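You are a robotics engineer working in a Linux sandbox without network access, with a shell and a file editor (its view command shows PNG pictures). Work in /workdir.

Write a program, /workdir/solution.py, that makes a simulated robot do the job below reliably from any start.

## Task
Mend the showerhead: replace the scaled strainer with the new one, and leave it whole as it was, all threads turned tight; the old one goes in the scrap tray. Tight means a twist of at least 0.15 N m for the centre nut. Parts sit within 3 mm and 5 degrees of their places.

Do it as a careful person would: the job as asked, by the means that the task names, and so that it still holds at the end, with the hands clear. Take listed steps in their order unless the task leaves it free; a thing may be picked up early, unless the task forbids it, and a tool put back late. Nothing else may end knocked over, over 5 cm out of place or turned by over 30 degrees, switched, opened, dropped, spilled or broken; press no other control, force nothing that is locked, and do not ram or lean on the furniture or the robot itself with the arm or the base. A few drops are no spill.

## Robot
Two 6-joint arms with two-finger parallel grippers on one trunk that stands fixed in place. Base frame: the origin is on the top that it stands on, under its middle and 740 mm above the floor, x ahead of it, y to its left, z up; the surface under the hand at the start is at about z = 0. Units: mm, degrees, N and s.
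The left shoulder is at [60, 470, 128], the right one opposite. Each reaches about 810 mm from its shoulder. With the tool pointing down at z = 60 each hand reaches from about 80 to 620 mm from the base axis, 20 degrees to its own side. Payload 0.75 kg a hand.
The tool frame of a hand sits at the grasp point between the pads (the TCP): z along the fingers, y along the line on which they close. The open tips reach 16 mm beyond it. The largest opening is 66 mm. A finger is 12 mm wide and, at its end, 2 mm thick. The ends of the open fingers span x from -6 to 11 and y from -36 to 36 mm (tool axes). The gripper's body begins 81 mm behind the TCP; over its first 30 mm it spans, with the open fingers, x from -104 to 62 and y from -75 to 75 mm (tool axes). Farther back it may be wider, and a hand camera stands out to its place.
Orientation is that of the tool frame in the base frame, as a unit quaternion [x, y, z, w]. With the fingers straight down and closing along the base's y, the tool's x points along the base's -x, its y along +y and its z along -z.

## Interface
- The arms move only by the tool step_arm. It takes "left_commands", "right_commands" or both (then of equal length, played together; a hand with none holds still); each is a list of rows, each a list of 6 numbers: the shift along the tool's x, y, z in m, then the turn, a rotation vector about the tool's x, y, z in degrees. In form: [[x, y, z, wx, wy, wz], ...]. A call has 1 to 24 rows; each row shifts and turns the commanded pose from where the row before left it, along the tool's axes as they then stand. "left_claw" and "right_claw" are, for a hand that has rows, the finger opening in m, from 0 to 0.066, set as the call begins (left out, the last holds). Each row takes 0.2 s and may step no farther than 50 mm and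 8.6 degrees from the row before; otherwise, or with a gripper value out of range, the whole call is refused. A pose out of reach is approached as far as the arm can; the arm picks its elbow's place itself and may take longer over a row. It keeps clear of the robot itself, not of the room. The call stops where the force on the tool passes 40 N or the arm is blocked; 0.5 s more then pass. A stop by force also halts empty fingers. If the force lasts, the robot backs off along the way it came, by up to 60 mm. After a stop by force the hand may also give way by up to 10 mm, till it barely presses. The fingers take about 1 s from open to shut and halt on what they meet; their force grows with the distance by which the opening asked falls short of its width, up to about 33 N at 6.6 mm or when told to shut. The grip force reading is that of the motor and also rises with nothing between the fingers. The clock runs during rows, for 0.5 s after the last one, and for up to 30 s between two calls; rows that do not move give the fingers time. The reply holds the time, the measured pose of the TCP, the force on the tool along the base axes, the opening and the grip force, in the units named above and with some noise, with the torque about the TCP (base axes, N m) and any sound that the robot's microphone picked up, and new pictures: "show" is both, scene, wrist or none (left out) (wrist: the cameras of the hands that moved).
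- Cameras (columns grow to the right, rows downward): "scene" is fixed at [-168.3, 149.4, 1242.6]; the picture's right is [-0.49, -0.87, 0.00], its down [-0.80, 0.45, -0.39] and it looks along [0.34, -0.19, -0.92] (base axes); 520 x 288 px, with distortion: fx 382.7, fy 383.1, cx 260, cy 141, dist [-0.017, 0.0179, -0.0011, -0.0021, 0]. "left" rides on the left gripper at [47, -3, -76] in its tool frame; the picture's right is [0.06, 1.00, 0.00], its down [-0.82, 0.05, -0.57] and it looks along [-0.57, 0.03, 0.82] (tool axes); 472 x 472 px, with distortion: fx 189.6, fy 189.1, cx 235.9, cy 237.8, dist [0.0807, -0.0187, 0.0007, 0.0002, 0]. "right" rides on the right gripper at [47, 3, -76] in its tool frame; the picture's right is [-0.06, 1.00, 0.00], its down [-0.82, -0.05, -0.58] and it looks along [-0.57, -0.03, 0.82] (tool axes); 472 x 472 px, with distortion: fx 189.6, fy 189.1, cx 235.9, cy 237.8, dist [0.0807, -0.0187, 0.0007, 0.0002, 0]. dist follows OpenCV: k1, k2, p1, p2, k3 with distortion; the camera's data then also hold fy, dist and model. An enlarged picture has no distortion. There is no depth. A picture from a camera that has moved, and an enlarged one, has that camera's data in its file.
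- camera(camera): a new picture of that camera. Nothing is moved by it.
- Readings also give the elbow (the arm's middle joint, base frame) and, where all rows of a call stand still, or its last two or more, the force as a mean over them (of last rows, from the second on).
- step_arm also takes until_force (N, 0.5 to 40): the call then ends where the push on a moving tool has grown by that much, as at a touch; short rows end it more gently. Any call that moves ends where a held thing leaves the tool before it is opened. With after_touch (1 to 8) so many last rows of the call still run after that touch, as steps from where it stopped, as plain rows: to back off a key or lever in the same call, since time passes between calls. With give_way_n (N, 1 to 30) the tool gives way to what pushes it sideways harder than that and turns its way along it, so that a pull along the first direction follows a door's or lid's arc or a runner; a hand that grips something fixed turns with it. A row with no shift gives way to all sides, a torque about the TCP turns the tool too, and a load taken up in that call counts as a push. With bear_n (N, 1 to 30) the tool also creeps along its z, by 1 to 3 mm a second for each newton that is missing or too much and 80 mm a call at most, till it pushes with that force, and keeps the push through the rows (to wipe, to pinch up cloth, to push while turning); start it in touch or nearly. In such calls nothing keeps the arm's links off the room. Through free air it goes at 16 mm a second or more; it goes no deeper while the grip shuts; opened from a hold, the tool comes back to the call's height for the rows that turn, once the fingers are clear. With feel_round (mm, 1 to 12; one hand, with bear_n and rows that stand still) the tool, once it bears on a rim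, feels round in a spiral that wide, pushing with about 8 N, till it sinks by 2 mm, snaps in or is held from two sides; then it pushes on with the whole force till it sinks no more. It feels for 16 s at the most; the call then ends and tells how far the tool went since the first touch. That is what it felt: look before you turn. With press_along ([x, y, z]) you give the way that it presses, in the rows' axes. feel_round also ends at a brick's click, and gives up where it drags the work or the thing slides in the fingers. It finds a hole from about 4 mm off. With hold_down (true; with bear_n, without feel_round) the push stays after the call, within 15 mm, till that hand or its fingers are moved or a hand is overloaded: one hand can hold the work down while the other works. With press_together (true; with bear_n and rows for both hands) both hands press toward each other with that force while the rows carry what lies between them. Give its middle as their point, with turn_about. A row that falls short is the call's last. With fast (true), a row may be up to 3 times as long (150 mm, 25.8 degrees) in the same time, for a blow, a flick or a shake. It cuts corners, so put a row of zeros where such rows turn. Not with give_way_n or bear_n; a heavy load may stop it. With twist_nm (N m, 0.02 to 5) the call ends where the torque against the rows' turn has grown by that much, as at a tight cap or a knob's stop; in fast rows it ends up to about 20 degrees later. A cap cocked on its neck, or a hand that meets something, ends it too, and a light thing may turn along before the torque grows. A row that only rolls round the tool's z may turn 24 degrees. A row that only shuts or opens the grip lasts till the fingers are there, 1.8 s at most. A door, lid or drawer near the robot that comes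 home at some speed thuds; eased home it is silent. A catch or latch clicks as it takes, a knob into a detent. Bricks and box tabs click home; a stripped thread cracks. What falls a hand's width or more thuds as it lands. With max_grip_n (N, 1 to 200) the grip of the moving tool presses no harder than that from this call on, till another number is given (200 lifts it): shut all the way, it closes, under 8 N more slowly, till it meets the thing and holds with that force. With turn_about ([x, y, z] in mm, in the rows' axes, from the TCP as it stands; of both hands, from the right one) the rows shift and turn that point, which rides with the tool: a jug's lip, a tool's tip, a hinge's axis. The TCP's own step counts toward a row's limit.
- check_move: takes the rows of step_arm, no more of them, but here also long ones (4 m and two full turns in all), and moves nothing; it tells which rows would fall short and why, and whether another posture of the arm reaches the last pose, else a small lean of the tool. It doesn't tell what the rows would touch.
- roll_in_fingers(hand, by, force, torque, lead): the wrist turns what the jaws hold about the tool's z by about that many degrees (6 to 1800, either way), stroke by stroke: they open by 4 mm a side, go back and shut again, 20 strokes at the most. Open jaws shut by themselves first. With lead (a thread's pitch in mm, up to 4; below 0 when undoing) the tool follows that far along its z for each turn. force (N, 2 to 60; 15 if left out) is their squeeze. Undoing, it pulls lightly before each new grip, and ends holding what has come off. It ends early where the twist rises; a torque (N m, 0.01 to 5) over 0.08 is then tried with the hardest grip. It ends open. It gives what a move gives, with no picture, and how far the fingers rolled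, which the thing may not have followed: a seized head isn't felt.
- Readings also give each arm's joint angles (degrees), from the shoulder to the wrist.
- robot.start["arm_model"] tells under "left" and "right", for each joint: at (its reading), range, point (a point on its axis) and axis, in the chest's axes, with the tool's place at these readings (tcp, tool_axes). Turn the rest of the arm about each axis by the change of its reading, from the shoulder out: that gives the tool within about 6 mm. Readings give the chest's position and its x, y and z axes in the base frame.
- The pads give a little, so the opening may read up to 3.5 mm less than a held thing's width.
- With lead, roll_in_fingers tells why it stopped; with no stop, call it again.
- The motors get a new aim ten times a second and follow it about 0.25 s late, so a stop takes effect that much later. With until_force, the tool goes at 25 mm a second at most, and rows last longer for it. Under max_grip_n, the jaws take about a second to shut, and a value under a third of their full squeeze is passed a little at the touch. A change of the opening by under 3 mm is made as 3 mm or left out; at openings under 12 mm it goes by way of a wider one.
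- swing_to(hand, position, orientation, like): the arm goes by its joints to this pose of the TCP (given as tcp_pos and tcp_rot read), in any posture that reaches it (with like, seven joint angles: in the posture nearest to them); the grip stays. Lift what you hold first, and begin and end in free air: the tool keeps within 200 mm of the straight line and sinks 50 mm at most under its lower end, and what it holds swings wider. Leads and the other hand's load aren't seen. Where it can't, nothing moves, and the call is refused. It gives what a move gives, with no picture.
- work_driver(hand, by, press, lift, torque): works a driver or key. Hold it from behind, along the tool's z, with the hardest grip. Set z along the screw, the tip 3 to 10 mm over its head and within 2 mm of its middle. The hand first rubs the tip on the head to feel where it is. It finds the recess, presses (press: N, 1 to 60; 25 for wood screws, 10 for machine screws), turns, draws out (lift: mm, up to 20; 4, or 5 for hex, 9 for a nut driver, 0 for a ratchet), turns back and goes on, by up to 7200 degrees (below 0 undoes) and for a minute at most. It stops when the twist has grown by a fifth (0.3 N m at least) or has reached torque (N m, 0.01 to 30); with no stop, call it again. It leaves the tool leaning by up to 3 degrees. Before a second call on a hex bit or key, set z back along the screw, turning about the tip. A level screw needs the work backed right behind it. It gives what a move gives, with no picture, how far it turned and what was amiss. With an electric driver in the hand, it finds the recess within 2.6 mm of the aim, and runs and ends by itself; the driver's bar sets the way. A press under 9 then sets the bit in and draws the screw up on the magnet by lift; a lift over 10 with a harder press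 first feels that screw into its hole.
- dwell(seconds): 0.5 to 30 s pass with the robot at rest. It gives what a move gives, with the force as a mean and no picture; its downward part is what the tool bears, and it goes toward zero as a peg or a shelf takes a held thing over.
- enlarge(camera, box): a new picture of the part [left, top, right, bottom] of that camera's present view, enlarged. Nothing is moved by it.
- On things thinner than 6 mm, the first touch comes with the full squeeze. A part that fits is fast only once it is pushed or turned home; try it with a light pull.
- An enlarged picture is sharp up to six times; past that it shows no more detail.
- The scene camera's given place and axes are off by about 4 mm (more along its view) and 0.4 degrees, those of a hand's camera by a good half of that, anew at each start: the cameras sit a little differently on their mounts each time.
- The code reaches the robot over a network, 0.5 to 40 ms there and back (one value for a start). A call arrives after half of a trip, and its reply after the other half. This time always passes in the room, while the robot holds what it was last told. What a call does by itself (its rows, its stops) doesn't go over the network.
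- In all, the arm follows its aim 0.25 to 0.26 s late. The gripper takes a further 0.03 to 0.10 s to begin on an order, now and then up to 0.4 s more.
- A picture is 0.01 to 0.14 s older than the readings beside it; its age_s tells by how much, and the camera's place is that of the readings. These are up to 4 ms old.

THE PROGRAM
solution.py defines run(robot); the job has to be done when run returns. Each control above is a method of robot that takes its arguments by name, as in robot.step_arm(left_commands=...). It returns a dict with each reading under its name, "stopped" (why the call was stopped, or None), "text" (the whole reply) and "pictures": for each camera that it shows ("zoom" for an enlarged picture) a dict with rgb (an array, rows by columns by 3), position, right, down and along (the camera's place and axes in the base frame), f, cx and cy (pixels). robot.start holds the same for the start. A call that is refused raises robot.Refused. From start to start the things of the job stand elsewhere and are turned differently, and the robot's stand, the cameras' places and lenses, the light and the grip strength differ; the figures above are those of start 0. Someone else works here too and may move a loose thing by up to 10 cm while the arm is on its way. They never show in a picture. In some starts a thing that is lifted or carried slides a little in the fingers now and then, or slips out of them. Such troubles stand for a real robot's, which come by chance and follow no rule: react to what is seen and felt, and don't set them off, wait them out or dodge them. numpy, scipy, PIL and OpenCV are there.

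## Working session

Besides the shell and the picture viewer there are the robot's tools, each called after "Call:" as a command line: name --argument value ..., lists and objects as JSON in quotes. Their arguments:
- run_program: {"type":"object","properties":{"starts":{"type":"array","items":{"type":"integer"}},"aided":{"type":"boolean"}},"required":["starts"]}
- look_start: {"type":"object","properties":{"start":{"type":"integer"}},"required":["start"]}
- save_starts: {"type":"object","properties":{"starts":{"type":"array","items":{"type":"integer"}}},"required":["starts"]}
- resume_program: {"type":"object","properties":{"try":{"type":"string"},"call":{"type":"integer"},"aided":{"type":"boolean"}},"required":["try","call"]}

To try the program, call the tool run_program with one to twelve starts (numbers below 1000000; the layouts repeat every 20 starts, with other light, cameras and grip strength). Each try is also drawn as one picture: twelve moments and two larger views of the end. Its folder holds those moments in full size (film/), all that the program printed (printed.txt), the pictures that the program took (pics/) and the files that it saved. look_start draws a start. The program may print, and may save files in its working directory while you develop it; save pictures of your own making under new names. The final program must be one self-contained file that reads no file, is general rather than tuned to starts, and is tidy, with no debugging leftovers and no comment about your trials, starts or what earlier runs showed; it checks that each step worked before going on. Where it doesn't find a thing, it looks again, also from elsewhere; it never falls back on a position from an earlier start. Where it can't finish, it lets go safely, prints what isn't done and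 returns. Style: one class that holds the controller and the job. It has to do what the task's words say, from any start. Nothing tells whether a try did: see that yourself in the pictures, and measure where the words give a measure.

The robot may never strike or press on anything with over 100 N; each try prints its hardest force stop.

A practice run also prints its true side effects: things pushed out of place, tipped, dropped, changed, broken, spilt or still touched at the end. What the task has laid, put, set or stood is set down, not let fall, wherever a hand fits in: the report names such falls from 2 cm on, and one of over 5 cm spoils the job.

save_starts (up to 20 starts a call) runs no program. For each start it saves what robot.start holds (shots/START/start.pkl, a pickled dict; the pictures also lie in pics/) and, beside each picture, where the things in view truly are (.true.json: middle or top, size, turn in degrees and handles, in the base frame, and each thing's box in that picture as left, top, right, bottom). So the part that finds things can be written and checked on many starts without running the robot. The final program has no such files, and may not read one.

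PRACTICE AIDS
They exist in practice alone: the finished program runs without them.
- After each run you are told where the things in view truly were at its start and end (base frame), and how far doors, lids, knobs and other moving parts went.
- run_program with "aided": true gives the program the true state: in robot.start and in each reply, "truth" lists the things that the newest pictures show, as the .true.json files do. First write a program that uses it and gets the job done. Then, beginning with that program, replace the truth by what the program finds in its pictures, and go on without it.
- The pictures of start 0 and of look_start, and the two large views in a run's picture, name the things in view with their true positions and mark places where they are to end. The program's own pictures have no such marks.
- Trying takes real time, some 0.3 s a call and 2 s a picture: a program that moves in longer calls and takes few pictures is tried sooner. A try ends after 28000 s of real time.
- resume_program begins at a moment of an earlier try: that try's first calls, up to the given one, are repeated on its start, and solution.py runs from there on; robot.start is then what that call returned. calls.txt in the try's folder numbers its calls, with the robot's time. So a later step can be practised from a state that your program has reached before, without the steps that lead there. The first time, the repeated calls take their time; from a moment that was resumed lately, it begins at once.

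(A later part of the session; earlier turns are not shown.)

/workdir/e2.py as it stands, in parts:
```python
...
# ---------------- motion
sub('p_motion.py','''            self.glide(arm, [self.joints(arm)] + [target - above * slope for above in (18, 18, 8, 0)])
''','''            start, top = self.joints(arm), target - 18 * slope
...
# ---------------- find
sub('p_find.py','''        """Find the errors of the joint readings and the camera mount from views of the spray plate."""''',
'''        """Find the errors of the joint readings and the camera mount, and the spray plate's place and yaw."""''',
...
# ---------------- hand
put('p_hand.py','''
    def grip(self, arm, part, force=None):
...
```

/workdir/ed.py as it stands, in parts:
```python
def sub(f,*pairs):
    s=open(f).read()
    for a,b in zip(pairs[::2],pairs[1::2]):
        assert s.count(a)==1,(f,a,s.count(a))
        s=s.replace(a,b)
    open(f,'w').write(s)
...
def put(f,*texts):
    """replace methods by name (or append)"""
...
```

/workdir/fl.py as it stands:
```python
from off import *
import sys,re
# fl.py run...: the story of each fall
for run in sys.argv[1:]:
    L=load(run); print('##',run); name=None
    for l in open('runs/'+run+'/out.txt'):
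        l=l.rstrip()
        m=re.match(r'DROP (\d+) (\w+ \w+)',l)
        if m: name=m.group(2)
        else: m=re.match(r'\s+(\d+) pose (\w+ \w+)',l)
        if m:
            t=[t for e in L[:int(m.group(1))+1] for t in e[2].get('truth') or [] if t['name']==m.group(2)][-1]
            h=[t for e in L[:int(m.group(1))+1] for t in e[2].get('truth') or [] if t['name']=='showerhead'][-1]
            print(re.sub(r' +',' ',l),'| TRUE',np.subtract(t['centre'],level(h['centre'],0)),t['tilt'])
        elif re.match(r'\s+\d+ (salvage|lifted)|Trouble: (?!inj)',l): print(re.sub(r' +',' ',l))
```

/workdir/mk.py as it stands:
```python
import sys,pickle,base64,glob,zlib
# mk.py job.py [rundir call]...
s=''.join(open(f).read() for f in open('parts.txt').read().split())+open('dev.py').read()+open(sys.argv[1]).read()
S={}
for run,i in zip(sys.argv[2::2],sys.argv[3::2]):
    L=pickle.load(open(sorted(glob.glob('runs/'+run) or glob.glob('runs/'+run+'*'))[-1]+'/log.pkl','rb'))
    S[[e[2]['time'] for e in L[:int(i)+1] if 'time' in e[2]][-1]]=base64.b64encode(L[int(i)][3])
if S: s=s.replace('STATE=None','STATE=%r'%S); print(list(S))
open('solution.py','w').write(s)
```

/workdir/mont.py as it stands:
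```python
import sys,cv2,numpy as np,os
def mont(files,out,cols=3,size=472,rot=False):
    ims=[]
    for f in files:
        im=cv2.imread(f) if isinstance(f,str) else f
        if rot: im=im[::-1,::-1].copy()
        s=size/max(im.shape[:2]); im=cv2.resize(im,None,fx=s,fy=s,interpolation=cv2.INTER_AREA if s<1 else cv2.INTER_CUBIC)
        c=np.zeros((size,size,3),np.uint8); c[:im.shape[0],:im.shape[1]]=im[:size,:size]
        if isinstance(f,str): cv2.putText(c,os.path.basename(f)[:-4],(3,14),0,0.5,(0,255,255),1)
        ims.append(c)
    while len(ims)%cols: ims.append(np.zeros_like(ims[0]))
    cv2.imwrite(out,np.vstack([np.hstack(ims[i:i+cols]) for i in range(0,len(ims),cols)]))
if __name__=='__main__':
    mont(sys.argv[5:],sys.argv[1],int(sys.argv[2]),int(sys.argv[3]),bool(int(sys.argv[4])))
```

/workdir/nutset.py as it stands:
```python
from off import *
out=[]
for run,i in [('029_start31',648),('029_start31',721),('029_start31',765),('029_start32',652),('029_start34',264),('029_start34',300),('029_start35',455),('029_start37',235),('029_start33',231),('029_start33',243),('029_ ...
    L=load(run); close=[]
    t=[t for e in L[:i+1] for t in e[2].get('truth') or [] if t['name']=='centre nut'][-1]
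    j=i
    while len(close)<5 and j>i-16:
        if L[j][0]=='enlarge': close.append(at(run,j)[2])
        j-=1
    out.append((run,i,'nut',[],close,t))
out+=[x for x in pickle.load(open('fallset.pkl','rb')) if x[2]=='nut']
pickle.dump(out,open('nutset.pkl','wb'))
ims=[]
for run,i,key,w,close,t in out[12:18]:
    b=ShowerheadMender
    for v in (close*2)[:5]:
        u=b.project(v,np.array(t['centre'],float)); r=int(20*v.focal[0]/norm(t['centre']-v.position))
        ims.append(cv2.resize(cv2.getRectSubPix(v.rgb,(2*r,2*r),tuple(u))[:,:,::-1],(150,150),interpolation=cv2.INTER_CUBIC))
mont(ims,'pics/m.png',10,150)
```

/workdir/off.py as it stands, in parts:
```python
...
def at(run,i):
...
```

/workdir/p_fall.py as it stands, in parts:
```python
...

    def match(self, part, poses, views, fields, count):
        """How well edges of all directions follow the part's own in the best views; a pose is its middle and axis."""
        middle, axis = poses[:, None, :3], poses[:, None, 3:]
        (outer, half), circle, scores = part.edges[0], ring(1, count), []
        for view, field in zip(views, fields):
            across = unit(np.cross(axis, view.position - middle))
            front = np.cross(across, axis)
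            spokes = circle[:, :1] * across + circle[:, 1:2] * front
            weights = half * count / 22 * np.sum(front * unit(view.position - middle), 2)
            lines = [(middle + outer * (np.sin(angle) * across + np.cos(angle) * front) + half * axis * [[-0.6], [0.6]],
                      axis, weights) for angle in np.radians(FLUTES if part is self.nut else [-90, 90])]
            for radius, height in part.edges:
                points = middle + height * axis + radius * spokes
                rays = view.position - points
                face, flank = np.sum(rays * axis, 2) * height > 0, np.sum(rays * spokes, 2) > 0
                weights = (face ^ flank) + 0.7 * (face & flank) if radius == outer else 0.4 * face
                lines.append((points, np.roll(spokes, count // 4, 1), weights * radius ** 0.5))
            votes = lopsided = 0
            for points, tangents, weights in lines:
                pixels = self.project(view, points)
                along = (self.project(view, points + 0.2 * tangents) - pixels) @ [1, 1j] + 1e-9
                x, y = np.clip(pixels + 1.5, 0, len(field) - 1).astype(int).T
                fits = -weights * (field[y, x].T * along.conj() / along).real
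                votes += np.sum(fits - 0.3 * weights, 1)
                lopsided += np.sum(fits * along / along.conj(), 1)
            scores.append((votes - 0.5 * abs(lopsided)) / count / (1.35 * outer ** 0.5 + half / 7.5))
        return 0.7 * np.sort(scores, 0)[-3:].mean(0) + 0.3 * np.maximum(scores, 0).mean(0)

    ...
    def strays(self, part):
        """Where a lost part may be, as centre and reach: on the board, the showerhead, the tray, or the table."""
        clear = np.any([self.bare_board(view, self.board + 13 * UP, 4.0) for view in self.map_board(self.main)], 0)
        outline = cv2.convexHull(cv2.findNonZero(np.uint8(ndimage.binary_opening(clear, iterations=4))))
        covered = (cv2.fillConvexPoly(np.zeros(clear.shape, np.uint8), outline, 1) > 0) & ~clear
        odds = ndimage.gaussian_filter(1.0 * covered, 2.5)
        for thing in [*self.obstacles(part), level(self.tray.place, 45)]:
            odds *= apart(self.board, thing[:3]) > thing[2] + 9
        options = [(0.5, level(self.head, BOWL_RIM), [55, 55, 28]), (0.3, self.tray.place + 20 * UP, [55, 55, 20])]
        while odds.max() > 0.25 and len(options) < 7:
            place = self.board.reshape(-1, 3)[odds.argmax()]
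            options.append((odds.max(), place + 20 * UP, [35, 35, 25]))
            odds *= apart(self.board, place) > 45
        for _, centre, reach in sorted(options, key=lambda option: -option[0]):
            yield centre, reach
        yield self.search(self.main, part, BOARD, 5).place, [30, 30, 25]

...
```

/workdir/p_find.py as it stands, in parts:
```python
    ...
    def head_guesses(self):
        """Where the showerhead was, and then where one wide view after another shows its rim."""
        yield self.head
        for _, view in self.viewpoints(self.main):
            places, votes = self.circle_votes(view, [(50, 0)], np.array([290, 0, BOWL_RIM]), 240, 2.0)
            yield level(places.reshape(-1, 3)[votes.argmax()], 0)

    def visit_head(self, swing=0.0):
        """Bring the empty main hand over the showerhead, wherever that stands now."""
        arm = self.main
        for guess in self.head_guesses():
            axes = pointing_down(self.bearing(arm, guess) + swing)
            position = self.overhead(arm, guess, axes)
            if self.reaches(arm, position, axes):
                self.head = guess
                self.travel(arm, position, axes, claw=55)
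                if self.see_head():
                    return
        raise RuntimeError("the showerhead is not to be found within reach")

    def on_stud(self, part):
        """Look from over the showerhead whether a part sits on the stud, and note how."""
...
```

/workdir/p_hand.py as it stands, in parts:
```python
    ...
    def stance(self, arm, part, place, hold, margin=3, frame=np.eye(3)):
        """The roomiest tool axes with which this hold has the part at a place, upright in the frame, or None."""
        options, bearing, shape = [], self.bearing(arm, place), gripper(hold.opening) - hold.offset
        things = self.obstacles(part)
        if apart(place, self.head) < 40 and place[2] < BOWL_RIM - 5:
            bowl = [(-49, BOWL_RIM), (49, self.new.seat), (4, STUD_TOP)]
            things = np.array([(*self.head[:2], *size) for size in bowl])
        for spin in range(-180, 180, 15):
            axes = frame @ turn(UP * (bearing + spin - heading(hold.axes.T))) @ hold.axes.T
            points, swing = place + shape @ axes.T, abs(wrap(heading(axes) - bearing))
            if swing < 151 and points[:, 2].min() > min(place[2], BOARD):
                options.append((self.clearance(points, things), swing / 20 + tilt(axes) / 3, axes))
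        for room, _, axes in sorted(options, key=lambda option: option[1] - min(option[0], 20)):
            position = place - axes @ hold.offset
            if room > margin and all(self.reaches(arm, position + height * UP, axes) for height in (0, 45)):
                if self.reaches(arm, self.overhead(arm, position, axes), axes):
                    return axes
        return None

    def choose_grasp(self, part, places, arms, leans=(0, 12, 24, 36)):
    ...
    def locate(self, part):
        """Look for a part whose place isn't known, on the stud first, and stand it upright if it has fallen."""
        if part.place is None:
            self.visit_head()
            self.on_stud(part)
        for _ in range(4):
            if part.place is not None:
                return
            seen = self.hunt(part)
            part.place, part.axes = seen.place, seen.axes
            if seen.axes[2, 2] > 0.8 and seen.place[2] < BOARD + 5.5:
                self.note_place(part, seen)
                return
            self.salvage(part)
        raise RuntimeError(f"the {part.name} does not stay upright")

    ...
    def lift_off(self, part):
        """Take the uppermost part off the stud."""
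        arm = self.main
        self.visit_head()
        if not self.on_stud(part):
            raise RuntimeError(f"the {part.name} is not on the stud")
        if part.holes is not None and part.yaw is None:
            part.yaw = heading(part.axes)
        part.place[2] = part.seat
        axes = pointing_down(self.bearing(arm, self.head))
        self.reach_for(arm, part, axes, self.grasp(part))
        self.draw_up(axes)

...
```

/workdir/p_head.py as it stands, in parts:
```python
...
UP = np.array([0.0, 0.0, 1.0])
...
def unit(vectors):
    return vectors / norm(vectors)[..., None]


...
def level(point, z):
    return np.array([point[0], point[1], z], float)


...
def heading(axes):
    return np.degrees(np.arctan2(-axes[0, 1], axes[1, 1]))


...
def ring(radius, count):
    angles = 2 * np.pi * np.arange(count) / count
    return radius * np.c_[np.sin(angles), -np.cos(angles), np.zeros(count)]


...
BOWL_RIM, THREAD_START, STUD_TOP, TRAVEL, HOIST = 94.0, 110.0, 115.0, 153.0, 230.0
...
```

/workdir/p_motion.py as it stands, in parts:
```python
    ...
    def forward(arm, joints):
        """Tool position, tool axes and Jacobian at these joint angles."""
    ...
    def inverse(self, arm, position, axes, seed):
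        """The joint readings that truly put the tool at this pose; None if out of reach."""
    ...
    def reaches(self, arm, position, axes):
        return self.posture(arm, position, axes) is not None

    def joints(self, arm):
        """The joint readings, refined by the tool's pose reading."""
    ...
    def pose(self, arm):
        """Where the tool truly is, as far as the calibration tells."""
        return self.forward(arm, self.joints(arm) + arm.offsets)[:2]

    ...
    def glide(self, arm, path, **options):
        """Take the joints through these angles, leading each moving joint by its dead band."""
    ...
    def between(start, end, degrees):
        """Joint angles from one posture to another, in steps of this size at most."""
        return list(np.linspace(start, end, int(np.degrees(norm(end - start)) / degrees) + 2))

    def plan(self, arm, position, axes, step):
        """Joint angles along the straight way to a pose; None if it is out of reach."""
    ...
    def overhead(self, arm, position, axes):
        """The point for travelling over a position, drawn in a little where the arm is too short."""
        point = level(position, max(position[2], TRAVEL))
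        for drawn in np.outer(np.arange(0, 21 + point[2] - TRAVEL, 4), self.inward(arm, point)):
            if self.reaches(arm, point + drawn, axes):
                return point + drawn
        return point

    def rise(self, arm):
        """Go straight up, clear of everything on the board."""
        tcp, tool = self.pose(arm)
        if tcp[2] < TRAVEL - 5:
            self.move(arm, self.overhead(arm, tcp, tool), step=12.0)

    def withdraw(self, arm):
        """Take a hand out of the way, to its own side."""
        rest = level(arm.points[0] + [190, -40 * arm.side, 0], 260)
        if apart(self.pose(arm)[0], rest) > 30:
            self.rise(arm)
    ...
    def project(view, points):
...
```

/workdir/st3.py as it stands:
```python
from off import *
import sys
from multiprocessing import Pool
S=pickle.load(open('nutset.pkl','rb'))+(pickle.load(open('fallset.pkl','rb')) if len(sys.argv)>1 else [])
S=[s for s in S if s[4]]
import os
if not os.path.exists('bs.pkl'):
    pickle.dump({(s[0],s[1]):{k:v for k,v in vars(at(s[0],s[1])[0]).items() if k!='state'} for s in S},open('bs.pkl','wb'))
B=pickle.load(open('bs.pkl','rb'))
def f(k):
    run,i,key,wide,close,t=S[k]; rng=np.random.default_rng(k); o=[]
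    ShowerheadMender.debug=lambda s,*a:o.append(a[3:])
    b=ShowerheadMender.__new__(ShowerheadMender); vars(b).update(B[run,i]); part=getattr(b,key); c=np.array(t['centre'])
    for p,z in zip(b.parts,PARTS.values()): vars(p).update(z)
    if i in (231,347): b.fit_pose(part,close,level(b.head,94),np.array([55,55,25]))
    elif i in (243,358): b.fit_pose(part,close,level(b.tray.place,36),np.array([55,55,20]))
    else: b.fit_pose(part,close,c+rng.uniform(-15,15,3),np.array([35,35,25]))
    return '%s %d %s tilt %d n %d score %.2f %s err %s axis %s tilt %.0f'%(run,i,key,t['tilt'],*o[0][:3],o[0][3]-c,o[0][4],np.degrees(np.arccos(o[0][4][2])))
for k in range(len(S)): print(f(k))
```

Call:
run_program --starts '[40,41,42,43,44,45,46,47]' --aided true

```text
start 40: the program ran to its end; ended at 1318 s after 769 calls; force stops 0; side effects: none; picture: runs/038_start40/film.png
truly, at the start (base frame, mm): new strainer middle [292.0, 85.0, 18.0], turned 152.0 degrees; spray plate middle [265.0, -40.0, 97.0], turned -90.0 degrees; centre nut middle [265.0, -40.0, 112.0], turned -90.0 degrees; scrap tray top [345.0, -240.0, 15.0], turned -90.0 degrees; scrap tray middle [345.0, -240.0, 24.0], turned -90.0 degrees; showerhead middle [265.0, -40.0, 63.0], turned -90.0 degrees; showerhead leaflet middle [539.0, -29.0, 133.0], turned -90.0 degrees; showerhead work board middle [275.0, -40.0, 6.0], turned -90.0 degrees
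truly, at the end (base frame, mm): new strainer middle [265.0, -40.0, 70.0], turned -88.0 degrees; water spreader middle [265.0, -40.0, 83.0], turned -91.0 degrees; spray plate middle [265.0, -40.0, 97.0], turned 29.0 degrees; centre nut middle [265.0, -40.0, 112.0], turned 170.0 degrees; scaled strainer middle [342.0, -240.0, 22.0], turned -131.0 degrees; scrap tray top [345.0, -240.0, 15.0], turned -90.0 degrees; scrap tray middle [345.0, -240.0, 24.0], turned -90.0 degrees; showerhead middle [265.0, -40.0, 63.0], turned -91.0 degrees
263 DROP spray plate [-25. -59. 128.]
263 remove set_down travel move glide follow : injected
417 DROP new strainer [ -7. -15. 132.]
417 refit slip_on travel move glide follow : injected
463 DROP new strainer [-40.  -1. 189.]
463 let_go set_down travel move glide follow : injected
463 refit locate salvage let_go let_go set_down travel move glide follow : injected
The showerhead is mended.

start 41: the program ran to its end; ended at 1333 s after 754 calls; force stops 0; side effects: none; picture: runs/038_start41/film.png
truly, at the start (base frame, mm): new strainer middle [344.0, 207.0, 18.0], turned -54.0 degrees; spray plate middle [315.0, 10.0, 97.0], turned -90.0 degrees; centre nut middle [315.0, 10.0, 112.0], turned -90.0 degrees; scrap tray top [395.0, -190.0, 15.0], turned -90.0 degrees; scrap tray middle [395.0, -190.0, 24.0], turned -90.0 degrees; showerhead middle [315.0, 10.0, 63.0], turned -90.0 degrees; showerhead work board middle [325.0, 10.0, 6.0], turned -90.0 degrees; showerhead leaflet middle [599.0, -3.0, 133.0], turned -89.0 degrees
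truly, at the end (base frame, mm): new strainer middle [315.0, 9.0, 70.0], turned -72.0 degrees; water spreader middle [315.0, 9.0, 83.0], turned 179.0 degrees; spray plate middle [315.0, 9.0, 97.0], turned -29.0 degrees; centre nut middle [315.0, 10.0, 112.0], turned 179.0 degrees; scaled strainer middle [392.0, -191.0, 22.0], turned 32.0 degrees; scrap tray top [395.0, -190.0, 15.0], turned -90.0 degrees; scrap tray middle [395.0, -190.0, 24.0], turned -90.0 degrees
229 DROP spray plate [ -9.  20. 128.]
229 remove set_down travel move glide follow : injected
275 DROP spray plate [-39.  88.  91.]
275 remove locate salvage move glide follow : injected
352 DROP water spreader [ -8.  17. 128.]
352 remove set_down travel move glide follow : injected
The showerhead is mended.

start 42: the program ran to its end; ended at 733 s after 413 calls; force stops 0; side effects: wj spreader is still touched; picture: runs/038_start42/film.png
truly, at the start (base frame, mm): new strainer middle [344.0, 132.0, 18.0], turned -56.0 degrees; spray plate middle [265.0, -40.0, 97.0], turned -90.0 degrees; centre nut middle [265.0, -40.0, 112.0], turned -90.0 degrees; scrap tray top [345.0, -240.0, 15.0], turned -90.0 degrees; scrap tray middle [345.0, -240.0, 24.0], turned -90.0 degrees; showerhead middle [265.0, -40.0, 63.0], turned -90.0 degrees; showerhead leaflet middle [547.0, 11.0, 133.0], turned -92.0 degrees; showerhead work board middle [275.0, -40.0, 6.0], turned -90.0 degrees
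truly, at the end (base frame, mm): new strainer middle [171.0, -33.0, 18.0], turned -174.0 degrees; water spreader middle [365.0, -102.0, 110.0], turned -22.0 degrees; spray plate middle [186.0, -242.0, 18.0], turned -93.0 degrees; centre nut middle [258.0, -280.0, 20.0], turned -8.0 degrees; scaled strainer middle [265.0, -40.0, 70.0], turned -90.0 degrees; scrap tray top [345.0, -240.0, 15.0], turned -90.0 degrees; showerhead middle [265.0, -40.0, 63.0], turned -90.0 degrees; showerhead work board middle [275.0, -40.0, 6.0], turned -90.0 degrees; scrap tray middle [345.0, -240.0, 24.0], turned -90.0 degrees; showerhead leaflet middle [547.0, 11.0, 133.0], turned -92.0 degrees
252 DROP spray plate [-15. -39. 131.]
252 remove set_down travel move glide follow : injected
334 DROP water spreader [-38. -68. 131.]
334 remove set_down travel move glide follow : injected
376 let_go lay_down move : the right hand cannot reach [ 329. -122.   84.]
376 remove locate salvage let_go let_go lay_down move : the right hand cannot reach [ 329. -122.   84.]
377 let_go lay_down move : the right hand cannot reach [ 329. -122.   84.]
378 let_go lay_down move : the right hand cannot reach [ 329. -122.   84.]
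379 let_go lay_down move : the right hand cannot reach [ 329. -122.   84.]
380 let_go lay_down move : the right hand cannot reach [ 329. -122.   84.]
381 let_go lay_down move : the right hand cannot reach [ 329. -122.   84.]
382 let_go lay_down move : the right hand cannot reach [ 329. -122.   84.]
383 let_go lay_down move : the right hand cannot reach [ 329. -122.   84.]
384 let_go lay_down move : the right hand cannot reach [ 329. -122.   84.]
385 let_go lay_down move : the right hand cannot reach [ 329. -122.   84.]
386 let_go lay_down move : the right hand cannot reach [ 329. -122.   84.]
387 let_go lay_down move : the right hand cannot reach [ 329. -122.   84.]
388 let_go lay_down move : the right hand cannot reach [ 329. -122.   84.]
389 let_go lay_down move : the right hand cannot reach [ 329. -122.   84.]
390 let_go lay_down move : the right hand cannot reach [ 329. -122.   84.]
391 let_go lay_down move : the right hand cannot reach [ 329. -122.   84.]
392 let_go lay_down move : the right hand cannot reach [ 329. -122.   84.]
Not done: take out the water spreader; lay the scaled strainer in the tray; fit the new strainer; refit the water spreader; refit the spray plate; screw the centre nut on tight; check the scrap tray.

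start 43: the program ran to its end; ended at 1397 s after 804 calls; force stops 0; side effects: none; picture: runs/038_start43/film.png
truly, at the start (base frame, mm): new strainer middle [321.0, 81.0, 18.0], turned 136.0 degrees; spray plate middle [315.0, -40.0, 97.0], turned -90.0 degrees; centre nut middle [315.0, -40.0, 112.0], turned -90.0 degrees; scrap tray top [395.0, -240.0, 15.0], turned -90.0 degrees; scrap tray middle [395.0, -240.0, 24.0], turned -90.0 degrees; showerhead middle [315.0, -40.0, 63.0], turned -90.0 degrees; showerhead work board middle [325.0, -40.0, 6.0], turned -90.0 degrees; showerhead leaflet middle [600.0, -71.0, 133.0], turned -91.0 degrees
truly, at the end (base frame, mm): new strainer middle [315.0, -41.0, 70.0], turned -71.0 degrees; water spreader middle [314.0, -40.0, 83.0], turned -90.0 degrees; spray plate middle [314.0, -40.0, 97.0], turned -30.0 degrees; centre nut middle [315.0, -40.0, 112.0], turned -150.0 degrees; scaled strainer middle [393.0, -242.0, 22.0], turned -143.0 degrees; scrap tray top [395.0, -240.0, 15.0], turned -90.0 degrees; scrap tray middle [395.0, -240.0, 24.0], turned -90.0 degrees
226 DROP centre nut [ -4.  -2. 136.]
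226 remove set_down travel move glide follow : injected
368 DROP spray plate [ -1.  -1. 133.]
368 remove set_down travel move glide follow : injected
390 DROP spray plate [-14. -41. 130.]
390 remove set_down travel move glide follow : injected
The showerhead is mended.

start 44: the program ran to its end; ended at 628 s after 331 calls; force stops 0; side effects: wj rose board is still touched; picture: runs/038_start44/film.png
truly, at the start (base frame, mm): new strainer middle [485.0, -4.0, 18.0], turned -71.0 degrees; spray plate middle [365.0, -40.0, 97.0], turned -90.0 degrees; centre nut middle [365.0, -40.0, 112.0], turned -90.0 degrees; scrap tray top [445.0, -240.0, 15.0], turned -90.0 degrees; showerhead middle [365.0, -40.0, 63.0], turned -90.0 degrees; showerhead work board middle [375.0, -40.0, 6.0], turned -90.0 degrees; scrap tray middle [445.0, -240.0, 24.0], turned -90.0 degrees; showerhead leaflet middle [647.0, -69.0, 133.0], turned -89.0 degrees
truly, at the end (base frame, mm): new strainer middle [268.0, -29.0, 18.0], turned -31.0 degrees; spray plate middle [366.0, -40.0, 97.0], turned -88.0 degrees; centre nut middle [408.0, -131.0, 19.0], turned -161.0 degrees; scrap tray top [445.0, -240.0, 15.0], turned -90.0 degrees; scrap tray middle [445.0, -240.0, 23.0], turned -90.0 degrees; showerhead middle [365.0, -40.0, 63.0], turned -90.0 degrees; showerhead work board middle [375.0, -40.0, 5.0], turned -90.0 degrees; showerhead leaflet middle [647.0, -69.0, 133.0], turned -89.0 degrees
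228 DROP centre nut [-10.  -3. 131.]
228 remove set_down travel move glide follow : injected
330 let_go rise move : the right hand cannot reach [ 436. -141.  153.]
330 remove locate salvage let_go let_go rise move : the right hand cannot reach [ 436. -141.  153.]
331 let_go rise move : the right hand cannot reach [ 436. -140.  153.]
331 let_go rise move : the right hand cannot reach [ 436. -140.  153.]
331 let_go rise move : the right hand cannot reach [ 436. -140.  153.]
331 let_go rise move : the right hand cannot reach [ 436. -140.  153.]
331 let_go rise move : the right hand cannot reach [ 436. -140.  153.]
331 let_go rise move : the right hand cannot reach [ 436. -140.  153.]
331 let_go rise move : the right hand cannot reach [ 436. -140.  153.]
331 let_go rise move : the right hand cannot reach [ 436. -140.  153.]
331 let_go rise move : the right hand cannot reach [ 436. -140.  153.]
331 let_go rise move : the right hand cannot reach [ 436. -140.  153.]
331 let_go rise move : the right hand cannot reach [ 436. -140.  153.]
331 let_go rise move : the right hand cannot reach [ 436. -140.  153.]
331 let_go rise move : the right hand cannot reach [ 436. -140.  153.]
331 let_go rise move : the right hand cannot reach [ 436. -140.  153.]
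331 let_go rise move : the right hand cannot reach [ 436. -140.  153.]
331 let_go rise move : the right hand cannot reach [ 436. -140.  153.]
Not done: undo the centre nut; take off the spray plate; take out the water spreader; lay the scaled strainer in the tray; fit the new strainer; refit the water spreader; refit the spray plate; screw

start 45: the program ran to its end; ended at 1131 s after 714 calls; force stops 0; side effects: none; picture: runs/038_start45/film.png
truly, at the start (base frame, mm): new strainer middle [346.0, 156.0, 18.0], turned -145.0 degrees; spray plate middle [315.0, -90.0, 97.0], turned -90.0 degrees; centre nut middle [315.0, -90.0, 112.0], turned -90.0 degrees; scrap tray top [395.0, -290.0, 15.0], turned -90.0 degrees; showerhead middle [315.0, -90.0, 63.0], turned -90.0 degrees; showerhead work board middle [325.0, -90.0, 6.0], turned -90.0 degrees; scrap tray middle [395.0, -290.0, 24.0], turned -90.0 degrees; showerhead leaflet middle [597.0, -85.0, 133.0], turned -91.0 degrees
truly, at the end (base frame, mm): new strainer middle [315.0, -90.0, 70.0], turned -154.0 degrees; water spreader middle [315.0, -89.0, 83.0], turned -95.0 degrees; spray plate middle [315.0, -89.0, 97.0], turned -30.0 degrees; centre nut middle [315.0, -89.0, 112.0], turned -29.0 degrees; scaled strainer middle [393.0, -291.0, 22.0], turned -116.0 degrees; scrap tray top [395.0, -290.0, 15.0], turned -90.0 degrees; scrap tray middle [395.0, -290.0, 24.0], turned -90.0 degrees; showerhead middle [315.0, -89.0, 63.0], turned -90.0 degrees; showerhead work board middle [325.0, -90.0, 6.0], turned -90.0 degrees
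259 DROP spray plate [-26. -61. 129.]
259 remove set_down travel move glide follow : injected
352 DROP water spreader [-1. -0. 83.]
352 remove lift_off draw_up move glide follow : injected
376 DROP water spreader [ -0.  -2. 128.]
376 remove set_down travel move glide follow : injected
The showerhead is mended.

start 46: the program ran to its end; ended at 1033 s after 532 calls; force stops 0; side effects: none; picture: runs/038_start46/film.png
truly, at the start (base frame, mm): new strainer middle [384.0, 199.0, 18.0], turned -81.0 degrees; spray plate middle [265.0, -40.0, 97.0], turned -90.0 degrees; centre nut middle [265.0, -40.0, 112.0], turned -90.0 degrees; scrap tray top [345.0, -240.0, 15.0], turned -90.0 degrees; showerhead middle [265.0, -40.0, 63.0], turned -90.0 degrees; showerhead work board middle [275.0, -40.0, 6.0], turned -90.0 degrees; scrap tray middle [345.0, -240.0, 24.0], turned -90.0 degrees; showerhead leaflet middle [540.0, -56.0, 133.0], turned -89.0 degrees
truly, at the end (base frame, mm): new strainer middle [168.0, -39.0, 18.0], turned -104.0 degrees; water spreader middle [262.0, -62.0, 98.0], turned -75.0 degrees; spray plate middle [197.0, -242.0, 18.0], turned -47.0 degrees; centre nut middle [261.0, -202.0, 20.0], turned -15.0 degrees; scaled strainer middle [265.0, -39.0, 70.0], turned -90.0 degrees; scrap tray top [345.0, -240.0, 15.0], turned -90.0 degrees; scrap tray middle [345.0, -240.0, 24.0], turned -90.0 degrees
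truly, parts that move: iron heat dial turns from 0 (shut) to 270 (open) degrees: 0 at the start, 0 to 0 on the way, 0 at the end
249 DROP spray plate [-14. -41. 128.]
249 remove set_down travel move glide follow : injected
340 DROP water spreader [ -1.  -3. 129.]
340 remove set_down travel move glide follow : injected
379 remove locate visit_head : the showerhead is not to be found within reach
417 remove locate visit_head : the showerhead is not to be found within reach
455 remove locate visit_head : the showerhead is not to be found within reach
493 remove locate visit_head : the showerhead is not to be found within reach
531 remove locate visit_head : the showerhead is not to be found within reach
Not done: take out the water spreader; lay the scaled strainer in the tray; fit the new strainer; refit the water spreader; refit the spray plate; screw the centre nut on tight; check the scrap tray.

start 47: the program ran to its end; ended at 1580 s after 671 calls; force stops 0; side effects: none; picture: runs/038_start47/film.png
truly, at the start (base frame, mm): new strainer middle [344.0, 105.0, 18.0], turned -176.0 degrees; spray plate middle [365.0, 10.0, 97.0], turned -90.0 degrees; centre nut middle [365.0, 10.0, 112.0], turned -90.0 degrees; scrap tray top [445.0, -190.0, 15.0], turned -90.0 degrees; showerhead middle [365.0, 10.0, 63.0], turned -90.0 degrees; scrap tray middle [445.0, -190.0, 24.0], turned -90.0 degrees; showerhead work board middle [375.0, 10.0, 6.0], turned -90.0 degrees; showerhead leaflet middle [641.0, -10.0, 133.0], turned -89.0 degrees
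truly, at the end (base frame, mm): new strainer middle [344.0, 105.0, 18.0], turned -176.0 degrees; spray plate middle [365.0, 10.0, 98.0], turned -90.0 degrees; centre nut middle [353.0, 43.0, 98.0], turned -178.0 degrees; scrap tray top [445.0, -190.0, 15.0], turned -90.0 degrees; scrap tray middle [445.0, -190.0, 24.0], turned -90.0 degrees
truly, parts that move: iron heat dial turns from 0 (shut) to 270 (open) degrees: 0 at the start, 0 to 0 on the way, 0 at the end
190 DROP centre nut [-11.  13. 130.]
190 remove set_down travel move glide follow : injected
279 remove locate hunt : the centre nut is not to be found within reach
375 remove locate hunt : the centre nut is not to be found within reach
484 remove locate hunt : the centre nut is not to be found within reach
582 remove locate hunt : the centre nut is not to be found within reach
670 remove locate hunt : the centre nut is not to be found within reach
Not done: undo the centre nut; take off the spray plate; take out the water spreader; lay the scaled strainer in the tray; fit the new strainer; refit the water spreader; refit the spray plate; screw
```

```bash
cd /workdir && python3 fl.py 038_start4{0,1,2,3,4,5,6,7} 2>&1 | cut -c1-190 | uniq | awk '/##/{n=0} n++<19'
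```

```text
## 038_start40
DROP 263 spray plate [-24.79 -58.91 127.68] | TRUE [ -64. -108.   18.] 180
 295 pose spray plate [ 192. -152. 31.] 5 0.64 True [ 197.53 -148.16 22.85] [ 0.01 0.01 -1. ] | TRUE [ -64. -108.   18.] 180
 295 salvage right 2 21.00 [52. 0. 0.] [ 0.17 0.77 -0.61] -11.08
 302 lifted 2.00
 340 pose spray plate [ 180. -248. 31.] 5 0.73 True [ 179.6 -248.02 11.92] [ 0.01 -0.01 1. ] | TRUE [ -81. -208.   18.] 0
DROP 417 new strainer [ -6.55 -15.38 132.25] | TRUE [-12. -23.  76.] 161
 449 pose new strainer [261.84 -39.76 94. ] 5 0.56 True [249.73 -63.21 75.45] [0.16 0.31 0.94] | TRUE [-12. -23.  76.] 161
 449 salvage left 2 55 [ 0. 162. 0.] [-0.03 -0.04 -1. ] -115.68
 458 lifted 38.80
DROP 463 new strainer [-40.17 -0.65 188.6 ] | TRUE [-10. -22.  70.] 0
 496 pose new strainer [261.94 -39.61 94. ] 5 0.51 True [251.48 -61.62 69.23] [ 0.01 -0.03 1. ] | TRUE [-10. -22.  70.] 0
 496 salvage right -3 55 [ 0. 180. 0.] [-0.01 0.03 -1. ] 64.90
 502 lifted 38.80
## 038_start41
DROP 229 spray plate [ -8.56 19.86 128.23] | TRUE [-33.  82.  51.] 49
 262 pose spray plate [260. 76. 31.] 5 0.57 True [284.32 90.94 47.23] [-0.23 0.72 0.65] | TRUE [-33.  82.  51.] 49
 262 salvage left 2 42 [ -0. -162. -0.] [ 0.41 -0.81 -0.41] -53.35
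DROP 275 spray plate [-38.74 87.69 91.25] | TRUE [-36.  84.  26.] 10
 312 pose spray plate [264. 100. 31.] 5 0.69 True [281. 96.17 20.83] [-0.06 0.13 0.99] | TRUE [-36.  84.  26.] 10
 312 salvage left 2 42 [ 0. 180. 0.] [ 0.06 -0.13 -0.99] -59.48
 318 lifted 21.60
DROP 352 water spreader [ -7.82 16.73 127.52] | TRUE [-49. 104.  18.] 180
 385 pose water spreader [264. 128. 31.] 5 0.66 True [267.43 116.27 22.87] [-0.03 0.01 -1. ] | TRUE [-49. 104.  18.] 180
 385 salvage left 2 21.00 [52. 0. 0.] [ 0.71 0.32 -0.63] -68.19
 392 lifted 1.80
 431 pose water spreader [396. 112. 31.] 5 0.74 True [390.72 106.58 12.64] [-0.02 -0.01 1. ] | TRUE [74. 93. 18.] 0
## 038_start42
DROP 252 spray plate [-14.86 -38.96 131.39] | TRUE [-17. -48. 101.] 0
 284 pose spray plate [188. -52. 31.] 5 -0.01 True [157.83 -51.52 -2.31] [-0.52 0.56 -0.64] | TRUE [-17. -48. 101.] 0
 295 pose spray plate [259.23 -40.42 94. ] 5 0.50 True [242.1 -88.28 95.44] [-0.03 0.01 1. ] | TRUE [-17. -48. 101.] 0
 295 salvage right 2 42 [ 0. 180. 0.] [ 0.03 -0.01 -1. ] 64.47
 300 lifted 21.60
DROP 334 water spreader [-38. -67.57 130.86] | TRUE [ -69. -120.   18.] 180
 366 pose water spreader [ 188. -160. 31.] 5 0.63 True [ 190.44 -159.71 22.5 ] [-0.03 0.03 -1. ] | TRUE [ -69. -120.   18.] 180
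 366 salvage right 2 21.00 [52. 0. 0.] [ 0.42 -0.63 -0.65] -145.21
 372 lifted 2.20
Trouble: the right hand cannot reach [ 329. -122. 84.].
## 038_start43
DROP 226 centre nut [ -3.74 -2.43 135.87] | TRUE [-22. -29.  98.] 172
 258 pose centre nut [309.4 -34.42 94. ] 5 0.34 True [288.14 -63.81 99.35] [ 0.1 0.08 -0.99] | TRUE [-22. -29.  98.] 172
 258 salvage right -3 42 [ 0. 50. 0.] [ 0.68 0.5 -0.54] 35.64
 268 lifted 26.10
 306 pose centre nut [ 240. -104. 31.] 5 0.47 True [ 240.31 -105.31 25.01] [0.98 0.1 0.17] | TRUE [-69. -70.  24.] 85
 306 salvage right 2 32 [90. 0. 0.] [ 0.14 0.25 -0.96] 95.66
 312 lifted 16.50
 349 pose centre nut [ 332. -128. 31.] 5 0.21 True [ 332.02 -129.56 22.24] [-0.43 0.19 0.88] | TRUE [ 21. -94.  20.] 0
DROP 368 spray plate [ -0.93 -1.29 132.8 ] | TRUE [ 0.  0. 97.] 0
DROP 390 spray plate [-13.57 -40.89 130.03] | TRUE [ -26. -121.   19.] 174
 422 pose spray plate [ 268. -156. 31.] 5 0.63 True [ 284.16 -155.84 24.69] [ 0.09 0.04 -1. ] | TRUE [ -26. -121.   19.] 174
 422 salvage right 2 21.00 [52. 0. 0.] [ 0.18 0.8 -0.57] -3.18
 429 lifted 2.00
 467 pose spray plate [ 248. -252. 31.] 5 0.72 True [ 235.67 -265.64 12.27] [-0.01 0.02 1. ] | TRUE [ -76. -230.   18.] 0
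## 038_start44
DROP 228 centre nut [ -9.76 -3.19 130.82] | TRUE [-44.  -8. 102.] 151
 260 pose centre nut [365.8 -46.75 94. ] 5 0.41 True [322.55 -53.68 103.05] [-0.48 -0.04 -0.88] | TRUE [-44.  -8. 102.] 151
 260 salvage right 2 42 [ 0. 50. 0.] [ 0.35 0.12 -0.93] 10.33
 266 lifted 25.70
 304 pose centre nut [365.8 -46.75 94. ] 5 0.03 True [398.69 -66.55 88.77] [ 0.84 -0.48 -0.23] | TRUE [-92. -59.  24.] 85
 315 pose centre nut [ 272. -100. 31.] 5 0.31 True [ 271.8 -103.16 25.16] [-0.52 0.85 -0.08] | TRUE [-92. -59.  24.] 85
 315 salvage right 2 32 [-90. 0. 0.] [ 0.3 0.09 -0.95] 31.43
 322 lifted 16.40
Trouble: the right hand cannot reach [ 436. -141. 153.].
Trouble: the right hand cannot reach [ 436. -140. 153.].
## 038_start45
DROP 259 spray plate [-26.15 -60.95 128.71] | TRUE [ -46. -120.   18.] 180
 291 pose spray plate [ 264. -216. 31.] 5 0.64 True [ 271.02 -209.04 23.49] [ 0.02 0.03 -1. ] | TRUE [ -46. -120.   18.] 180
 291 salvage right 2 21.00 [52. 0. 0.] [ 0.35 0.73 -0.59] -24.73
 298 lifted 2.40
 336 pose spray plate [ 248. -296. 31.] 5 0.72 True [ 233.63 -306.91 12.12] [-0.01 0.02 1. ] | TRUE [ -83. -218.   18.] 0
DROP 352 water spreader [-0.64 -0.14 82.98] | TRUE [-1.  0. 84.] 0
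DROP 376 water spreader [ -0.44 -1.61 127.97] | TRUE [ 0.  0. 84.] 0
## 038_start46
DROP 249 spray plate [-13.63 -41.47 128.4 ] | TRUE [-31. -76.  55.] 61
 281 pose spray plate [192. -52. 31.] 5 -0.02 True [159.63 -61.44 5.08] [-0.61 0.4 -0.68] | TRUE [-31. -76.  55.] 61
 292 pose spray plate [ 212. -108. 31.] 5 0.57 True [ 233.99 -109.58 52.81] [-0.36 -0.8 0.49] | TRUE [-31. -76.  55.] 61
 292 salvage right 2 42 [ -0. -162. -0.] [ 0.62 0.71 -0.33] 23.96
 300 lifted 22.10
DROP 340 water spreader [ -1.12 -2.55 128.81] | TRUE [ -3. -22.  98.] 54
Trouble: the showerhead is not to be found within reach.
## 038_start47
DROP 190 centre nut [-10.88 12.98 130.46] | TRUE [-12.  33.  98.] 7
 223 pose centre nut [360.33 8.15 94. ] 5 0.12 True [350.38 42.92 93.86] [ 0.34 0.18 -0.92] | TRUE [-12.  33.  98.] 7
 234 pose centre nut [356. 80. 31.] 5 0.03 True [324.72 93.01 2.15] [0.39 0.09 0.92] | TRUE [-12.  33.  98.] 7
 245 pose centre nut [ 440.79 -191.24 35. ] 5 -0.02 True [ 412.27 -232.26 28.83] [-0.17 0.03 0.98] | TRUE [-12.  33.  98.] 7
 256 pose centre nut [ 384. -176. 31.] 5 -0.04 True [ 411.53 -147.02 32.23] [-0.33 -0.5 0.8 ] | TRUE [-12.  33.  98.] 7
 268 pose centre nut [ 444. -124. 31.] 5 -0.03 True [ 473.23 -146.5 29.75] [ 0.2 -0.17 0.97] | TRUE [-12.  33.  98.] 7
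 279 pose centre nut [404.64 14.53 -4.19] 3 -0.08 True [386.46 13.11 -20.61] [-0.05 0.18 0.98] | TRUE [-12.  33.  98.] 7
Trouble: the centre nut is not to be found within reach.
 311 pose centre nut [360.41 7.95 94. ] 5 0.12 True [349.48 44.51 92.46] [-0.15 -0.3 0.94] | TRUE [-12.  33.  98.] 7
 322 pose centre nut [356. 80. 31.] 5 0.01 True [324.82 92.85 2.62] [0.4 0.07 0.92] | TRUE [-12.  33.  98.] 7
 333 pose centre nut [ 440.79 -191.24 35. ] 5 -0.02 True [ 412.2 -232.97 29.49] [-0.16 0.08 0.98] | TRUE [-12.  33.  98.] 7
 344 pose centre nut [ 384. -176. 31.] 5 -0.03 True [ 410.25 -147.98 26.42] [ 0.93 -0.01 0.38] | TRUE [-12.  33.  98.] 7
 352 pose centre nut [504. 80. 31.] 3 -0.14 True [556.03 74.79 27.64] [-0.48 0.26 0.84] | TRUE [-12.  33.  98.] 7
 364 pose centre nut [ 444. -124. 31.] 5 -0.04 True [ 472.94 -146.51 29.06] [ 0.19 -0.18 0.96] | TRUE [-12.  33.  98.] 7
 375 pose centre nut [396.22 18.04 9.47] 3 -0.08 True [400.54 10.95 2.5 ] [-0.35 0.22 0.91] | TRUE [-12.  33.  98.] 7
Trouble: the centre nut is not to be found within reach.
 407 pose centre nut [360.41 8.2 94. ] 5 0.12 True [350.52 43.35 94.27] [-0.34 -0.19 0.92] | TRUE [-12.  33.  98.] 7
 418 pose centre nut [356. 80. 31.] 5 0.01 True [323.7 92.68 1.78] [0.45 0.1 0.89] | TRUE [-12.  33.  98.] 7
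```

```bash
cd /workdir && cat > t8.py <<'E'
from off import *
for run,i,z in (('038_start42',376,84),('038_start44',330,153)):
    b,_,_=at(run,i); a=b.right; p,M=b.pose(a); print(run,p,M[:,2],heading(M),np.degrees(b.joints(a)),np.degrees(a.limits.T))
    lim=a.limits.copy(); a.limits=lim+[-9,9]; q=b.joints(a)
    for zz in np.linspace(p[2],z,8):
        q=b.inverse(a,level(p,zz),M,q); print(zz,np.degrees(q))
E
python3 t8.py; grep -vE "settle" runs/038_start44/out.txt | sed -n '/322 lifted/,/330/p'
```

```text
038_start42 [ 328.42 -122.74  230.91] [ 0.61  0.46 -0.64] 125.58099574948953 [ 61.06 -10.57 114.94 -35.42  30.35 -38.31] [[-175. -104.    2. -175.   14. -175.]
 [ 175.   70.  178.  175.  126.  175.]]
230.912738979141 [ 61.06 -10.57 114.94 -35.42  30.35 -38.31]
209.92520483926373 [ 61.06  -9.42 117.94 -39.47  27.01 -33.58]
188.93767069938644 [ 61.06  -7.96 120.7  -44.64  23.84 -27.71]
167.95013655950913 [ 61.06  -6.2  123.2  -51.32  20.92 -20.34]
146.96260241963188 [ 61.06  -4.12 125.46 -59.9   18.41 -11.06]
125.97506827975458 [ 61.06  -1.72 127.44 -70.65  16.5    0.39]
104.98753413987728 [ 61.05   0.99 129.15 -83.34  15.43  13.77]
84.0 [ 61.05   4.   130.57 -96.89  15.37  28.03]
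038_start44 [ 436.18 -140.62   38.67] [-0.74  0.21 -0.64] 74.28025808493128 [ 28.56  65.49  29.68  40.9  117.48 -38.21] [[-175. -104.    2. -175.   14. -175.]
 [ 175.   70.  178.  175.  126.  175.]]
38.67026516952198 [ 28.56  65.49  29.68  40.9  117.48 -38.21]
55.00308443101884 [ 28.56  64.72  28.09  41.73 119.34 -36.54]
71.3359036925157 [ 28.56  64.36  25.69  42.79 121.48 -34.49]
87.66872295401257 [ 28.56  64.66  21.97  44.28 124.08 -31.83]
104.00154221550942 [ 28.56  67.46  13.24  47.35 128.45 -26.77]
   322 lifted 16.40
   323 spot centre nut [ 38.2  -89.25  11.  ]
   327 contact [ 0.93 -0.06  0.36] 16.40
   330 laid [-0.64  1.57 -0.41]AttributeError: 'NoneType' object has no attribute 'degrees'

The above exception was the direct cause of the following exception:

Traceback (most recent call last):
  File "/workdir/t8.py", line 6, in <module>
    q=b.inverse(a,level(p,zz),M,q); print(zz,np.degrees(q))
                                             ~~~~~~~~~~^^^
TypeError: loop of ufunc does not support argument 0 of type NoneType which has no callable degrees method
```

```bash
cd /workdir && python3 - <<'E'
from ed import *
put('p_fall.py','''
    def outline(self, part, poses, eye, count):
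        """Edges of a part as seen from the eye: points, tangents, weights, and whether they are sure to show."""
        middle, axis = poses[:, None, :3], poses[:, None, 3:]
        (outer, half), circle = part.edges[0], ring(1, count)
        across = unit(np.cross(axis, eye - middle))
        front = np.cross(across, axis)
        spokes = circle[:, :1] * across + circle[:, 1:2] * front
        for radius, height in part.edges:
            points = middle + height * axis + radius * spokes
            face, flank = np.sum((eye - points) * axis, 2) * height > 0, np.sum((eye - points) * spokes, 2) > 0
            weights = (face ^ flank) + 0.7 * (face & flank) if radius == outer else 0.4 * face
            yield points, np.roll(spokes, count // 4, 1), weights * radius ** 0.5, True
        sides, knurls = [-90, 90], [-40, -20, 0, 20, 40]
        for lines in (sides, knurls) if part is self.nut else (sides,):
            angles, heights = np.array(list(itertools.product(np.radians(lines), [-0.6, 0.6]))).T[..., None]
            points = middle + outer * (np.sin(angles) * across + np.cos(angles) * front) + half * heights * axis
            yield points, axis, half * count / 22 * np.sum(front * unit(eye - middle), 2), lines is sides
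''','''
    def match(self, part, poses, views, fields, count):
        """How well edges of all directions follow the part's own in the views; a pose is its middle and its axis."""
        (outer, half), scores = part.edges[0], []
        for view, field in zip(views, fields):
            votes = lopsided = 0
            for points, tangents, weights, sure in self.outline(part, poses, view.position, count):
                pixels = self.project(view, points)
                along = (self.project(view, points + 0.2 * tangents) - pixels) @ [1, 1j] + 1e-9
                x, y = np.clip(pixels + 1.5, 0, len(field) - 1).astype(int).T
                fits = -weights * (field[y, x].T * along.conj() / along).real
                votes += np.maximum(np.sum(fits - 0.3 * weights, 1), -np.inf if sure else 0.0)
                lopsided += np.sum(fits * along / along.conj(), 1)
            scores.append((votes - 0.5 * abs(lopsided)) / count / (1.35 * outer ** 0.5 + half / 7.5))
        return 0.7 * np.sort(scores, 0)[-3:].mean(0) + 0.3 * np.maximum(scores, 0).mean(0)
''')
s=open('p_fall.py').read()
i=s.index('    def outline('); o=s[i:].rstrip('\n')+'\n\n'; s=s[:i].replace('    def match(',o+'    def match(')
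s=s.replace('        outline = cv2.convexHull','        hull = cv2.convexHull').replace('np.uint8), outline, 1)','np.uint8), hull, 1)')
open('p_fall.py','w').write(s)
put('p_motion.py','''
    def rise(self, arm):
        """Go up, clear of everything on the board: straight or, near the end of the reach, from the shoulder."""
        joints = self.joints(arm)
        tcp, tool, jacobian = self.forward(arm, joints + arm.offsets)
        if tcp[2] < TRAVEL - 5:
            lifted = joints + [0, (TRAVEL - tcp[2]) / jacobian[2, 1], 0, 0, 0, 0]
            path = self.plan(arm, self.overhead(arm, tcp, tool), tool, 12.0)
            self.glide(arm, path or self.between(joints, lifted, 1.5))
''')
sub('p_hand.py','''            if room > margin and all(self.reaches(arm, position + height * UP, axes) for height in (0, 45)):
                if self.reaches(arm, self.overhead(arm, position, axes), axes):
                    return axes
''','''            if room > margin and all(self.reaches(arm, position + height * UP, axes) for height in (0, 45)):
                way_up = np.linspace(position + 45 * UP, self.overhead(arm, position, axes), 4)[1:]
                if all(self.reaches(arm, point, axes) for point in way_up):
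                    return axes
''','''        if part.place is None:
            self.visit_head()
            self.on_stud(part)
''','''        if part.place is None:
            # A part that has fallen across the stud may hide it.
            with contextlib.suppress(RuntimeError):
                self.visit_head()
                self.on_stud(part)
''')
sub('p_find.py','''        arm = self.main
        for guess in self.head_guesses():''','''        arm, former = self.main, self.head
        for guess in self.head_guesses():''','''        raise RuntimeError("the showerhead is not to be found within reach")''','''        self.head = former
        raise RuntimeError("the showerhead is not to be found within reach")''')
s=open('nutset.py').read().replace("('037_start34',73)]","('037_start34',73),('038_start47',223),('038_start47',234),('038_start44',304),('038_start43',349)]")
open('nutset.py','w').write(s)
E
python3 nutset.py; rm bs.pkl; time python3 st3.py;  python3 mk.py jloc.py 038_start46 340 038_start42 334 038_start47 190
```

```text
029_start31 648 nut tilt 7 n 5 score 0.30 True err [ 0.34 -1.88 -2.56] axis [-0.08  0.11  0.99] tilt 8
029_start31 721 nut tilt 97 n 5 score 0.29 True err [ 1.89 -2.72  0.93] axis [-0.53  0.85 -0.08] tilt 95
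029_start31 765 nut tilt 0 n 5 score 0.33 True err [ 2.66 -0.32 -1.56] axis [-0.   -0.14  0.99] tilt 8
029_start32 652 nut tilt 0 n 5 score 0.33 True err [4.7  4.33 0.23] axis [-0.03 -0.13  0.99] tilt 8
029_start34 264 nut tilt 173 n 5 score 0.34 True err [5.97 2.14 1.78] axis [ 0.01 -0.12 -0.99] tilt 173
029_start34 300 nut tilt 173 n 5 score 0.37 True err [5.71 2.4  1.32] axis [-0.04 -0.12 -0.99] tilt 173
029_start35 455 nut tilt 7 n 5 score 0.25 True err [ 1.59  5.79 -0.45] axis [-0.14 -0.06  0.99] tilt 9
029_start37 235 nut tilt 9 n 5 score 0.32 True err [-2.4  -1.66 -2.02] axis [ 0.04 -0.11  0.99] tilt 7
029_start33 231 nut tilt 126 n 5 score 0.06 True err [-76.34 -64.75  59.66] axis [ 0.97 -0.    0.25] tilt 75
029_start33 243 nut tilt 126 n 5 score 0.01 True err [  11.12 -217.96    5.7 ] axis [ 0.31 -0.12  0.94] tilt 20
029_start34 347 nut tilt 180 n 5 score 0.07 True err [  31.45 -158.64   73.78] axis [ 0.17 -0.55  0.82] tilt 35
029_start34 358 nut tilt 180 n 5 score 0.01 True err [  68.13 -287.61   13.66] axis [0.23 0.07 0.97] tilt 14
036_start33 57 nut tilt 126 n 5 score 0.38 True err [-4.38  0.91  1.37] axis [-0.35 -0.72 -0.6 ] tilt 127
036_start33 111 nut tilt 85 n 5 score 0.34 True err [-2.72  0.25  2.19] axis [-0.88  0.46  0.08] tilt 85
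036_start33 210 nut tilt 85 n 5 score 0.35 True err [-2.93 -0.3   2.37] axis [-0.89  0.45  0.09] tilt 85
037_start34 118 nut tilt 90 n 5 score 0.40 True err [7.31 1.88 1.13] axis [0.99 0.15 0.05] tilt 87
037_start34 204 nut tilt 90 n 5 score 0.45 True err [7.19 1.95 1.79] axis [0.99 0.11 0.07] tilt 86
035_start34 33 nut tilt 0 n 5 score 0.33 True err [6.44 2.74 1.49] axis [-0.28 -0.41  0.87] tilt 30
037_start34 73 nut tilt 173 n 5 score 0.42 True err [5.83 2.03 1.32] axis [-0.14 -0.04 -0.99] tilt 172
038_start47 223 nut tilt 7 n 5 score 0.20 True err [-4.68 -2.77 -2.47] axis [-0.08  0.13  0.99] tilt 9
038_start47 234 nut tilt 7 n 5 score 0.01 True err [-19.54  33.73 -29.29] axis [0.29 0.1  0.95] tilt 18
038_start44 304 nut tilt 85 n 5 score -0.06 True err [16.53 25.03 12.69] axis [-0.58 -0.51  0.64] tilt 50
038_start43 349 nut tilt 0 n 5 score 0.31 True err [-5.    5.15  0.86] axis [-0.08  0.07  0.99] tilt 6
024_start18 180 nut tilt 159 n 2 score 0.33 True err [-0.25 -0.94  1.7 ] axis [-0.2   0.28 -0.94] tilt 159
[641.0, 580.3, 303.6]
real	4m40.071s
user	4m39.150s
sys	0m1.020s
```

Call:
resume_program --try "038_start46" --call 340 --aided true

```text
start 46: the program ran to its end; ended at 880 s after 115 calls; force stops 0; side effects: none; picture: runs/039_start46/film.png
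truly, at the start (base frame, mm): new strainer middle [384.0, 199.0, 18.0], turned -81.0 degrees; spray plate middle [265.0, -40.0, 97.0], turned -90.0 degrees; centre nut middle [265.0, -40.0, 112.0], turned -90.0 degrees; scrap tray top [345.0, -240.0, 15.0], turned -90.0 degrees; showerhead middle [265.0, -40.0, 63.0], turned -90.0 degrees; showerhead work board middle [275.0, -40.0, 6.0], turned -90.0 degrees; scrap tray middle [345.0, -240.0, 24.0], turned -90.0 degrees; showerhead leaflet middle [540.0, -56.0, 133.0], turned -89.0 degrees
truly, at the end (base frame, mm): new strainer middle [168.0, -39.0, 18.0], turned -104.0 degrees; water spreader middle [172.0, -114.0, 18.0], turned -57.0 degrees; spray plate middle [197.0, -242.0, 18.0], turned -47.0 degrees; centre nut middle [261.0, -202.0, 20.0], turned -15.0 degrees; scaled strainer middle [265.0, -39.0, 70.0], turned -90.0 degrees; scrap tray top [345.0, -240.0, 15.0], turned -90.0 degrees; showerhead middle [265.0, -40.0, 63.0], turned -90.0 degrees; showerhead work board middle [275.0, -40.0, 6.0], turned -90.0 degrees; scrap tray middle [345.0, -240.0, 24.0], turned -90.0 degrees; showerhead leaflet middle [540.0, -56.0, 133.0], turned -89.0 degrees
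truly, parts that move: iron heat dial turns from 0 (shut) to 270 (open) degrees: 0 at the start, 0 to 0 on the way, 0 at the end
80 let_go lay_down move glide follow : the right hand fell short
80 locate salvage let_go let_go lay_down move glide follow the right hand fell short
115 water spreader [ 169.38 -112.7    11.  ]
end
```

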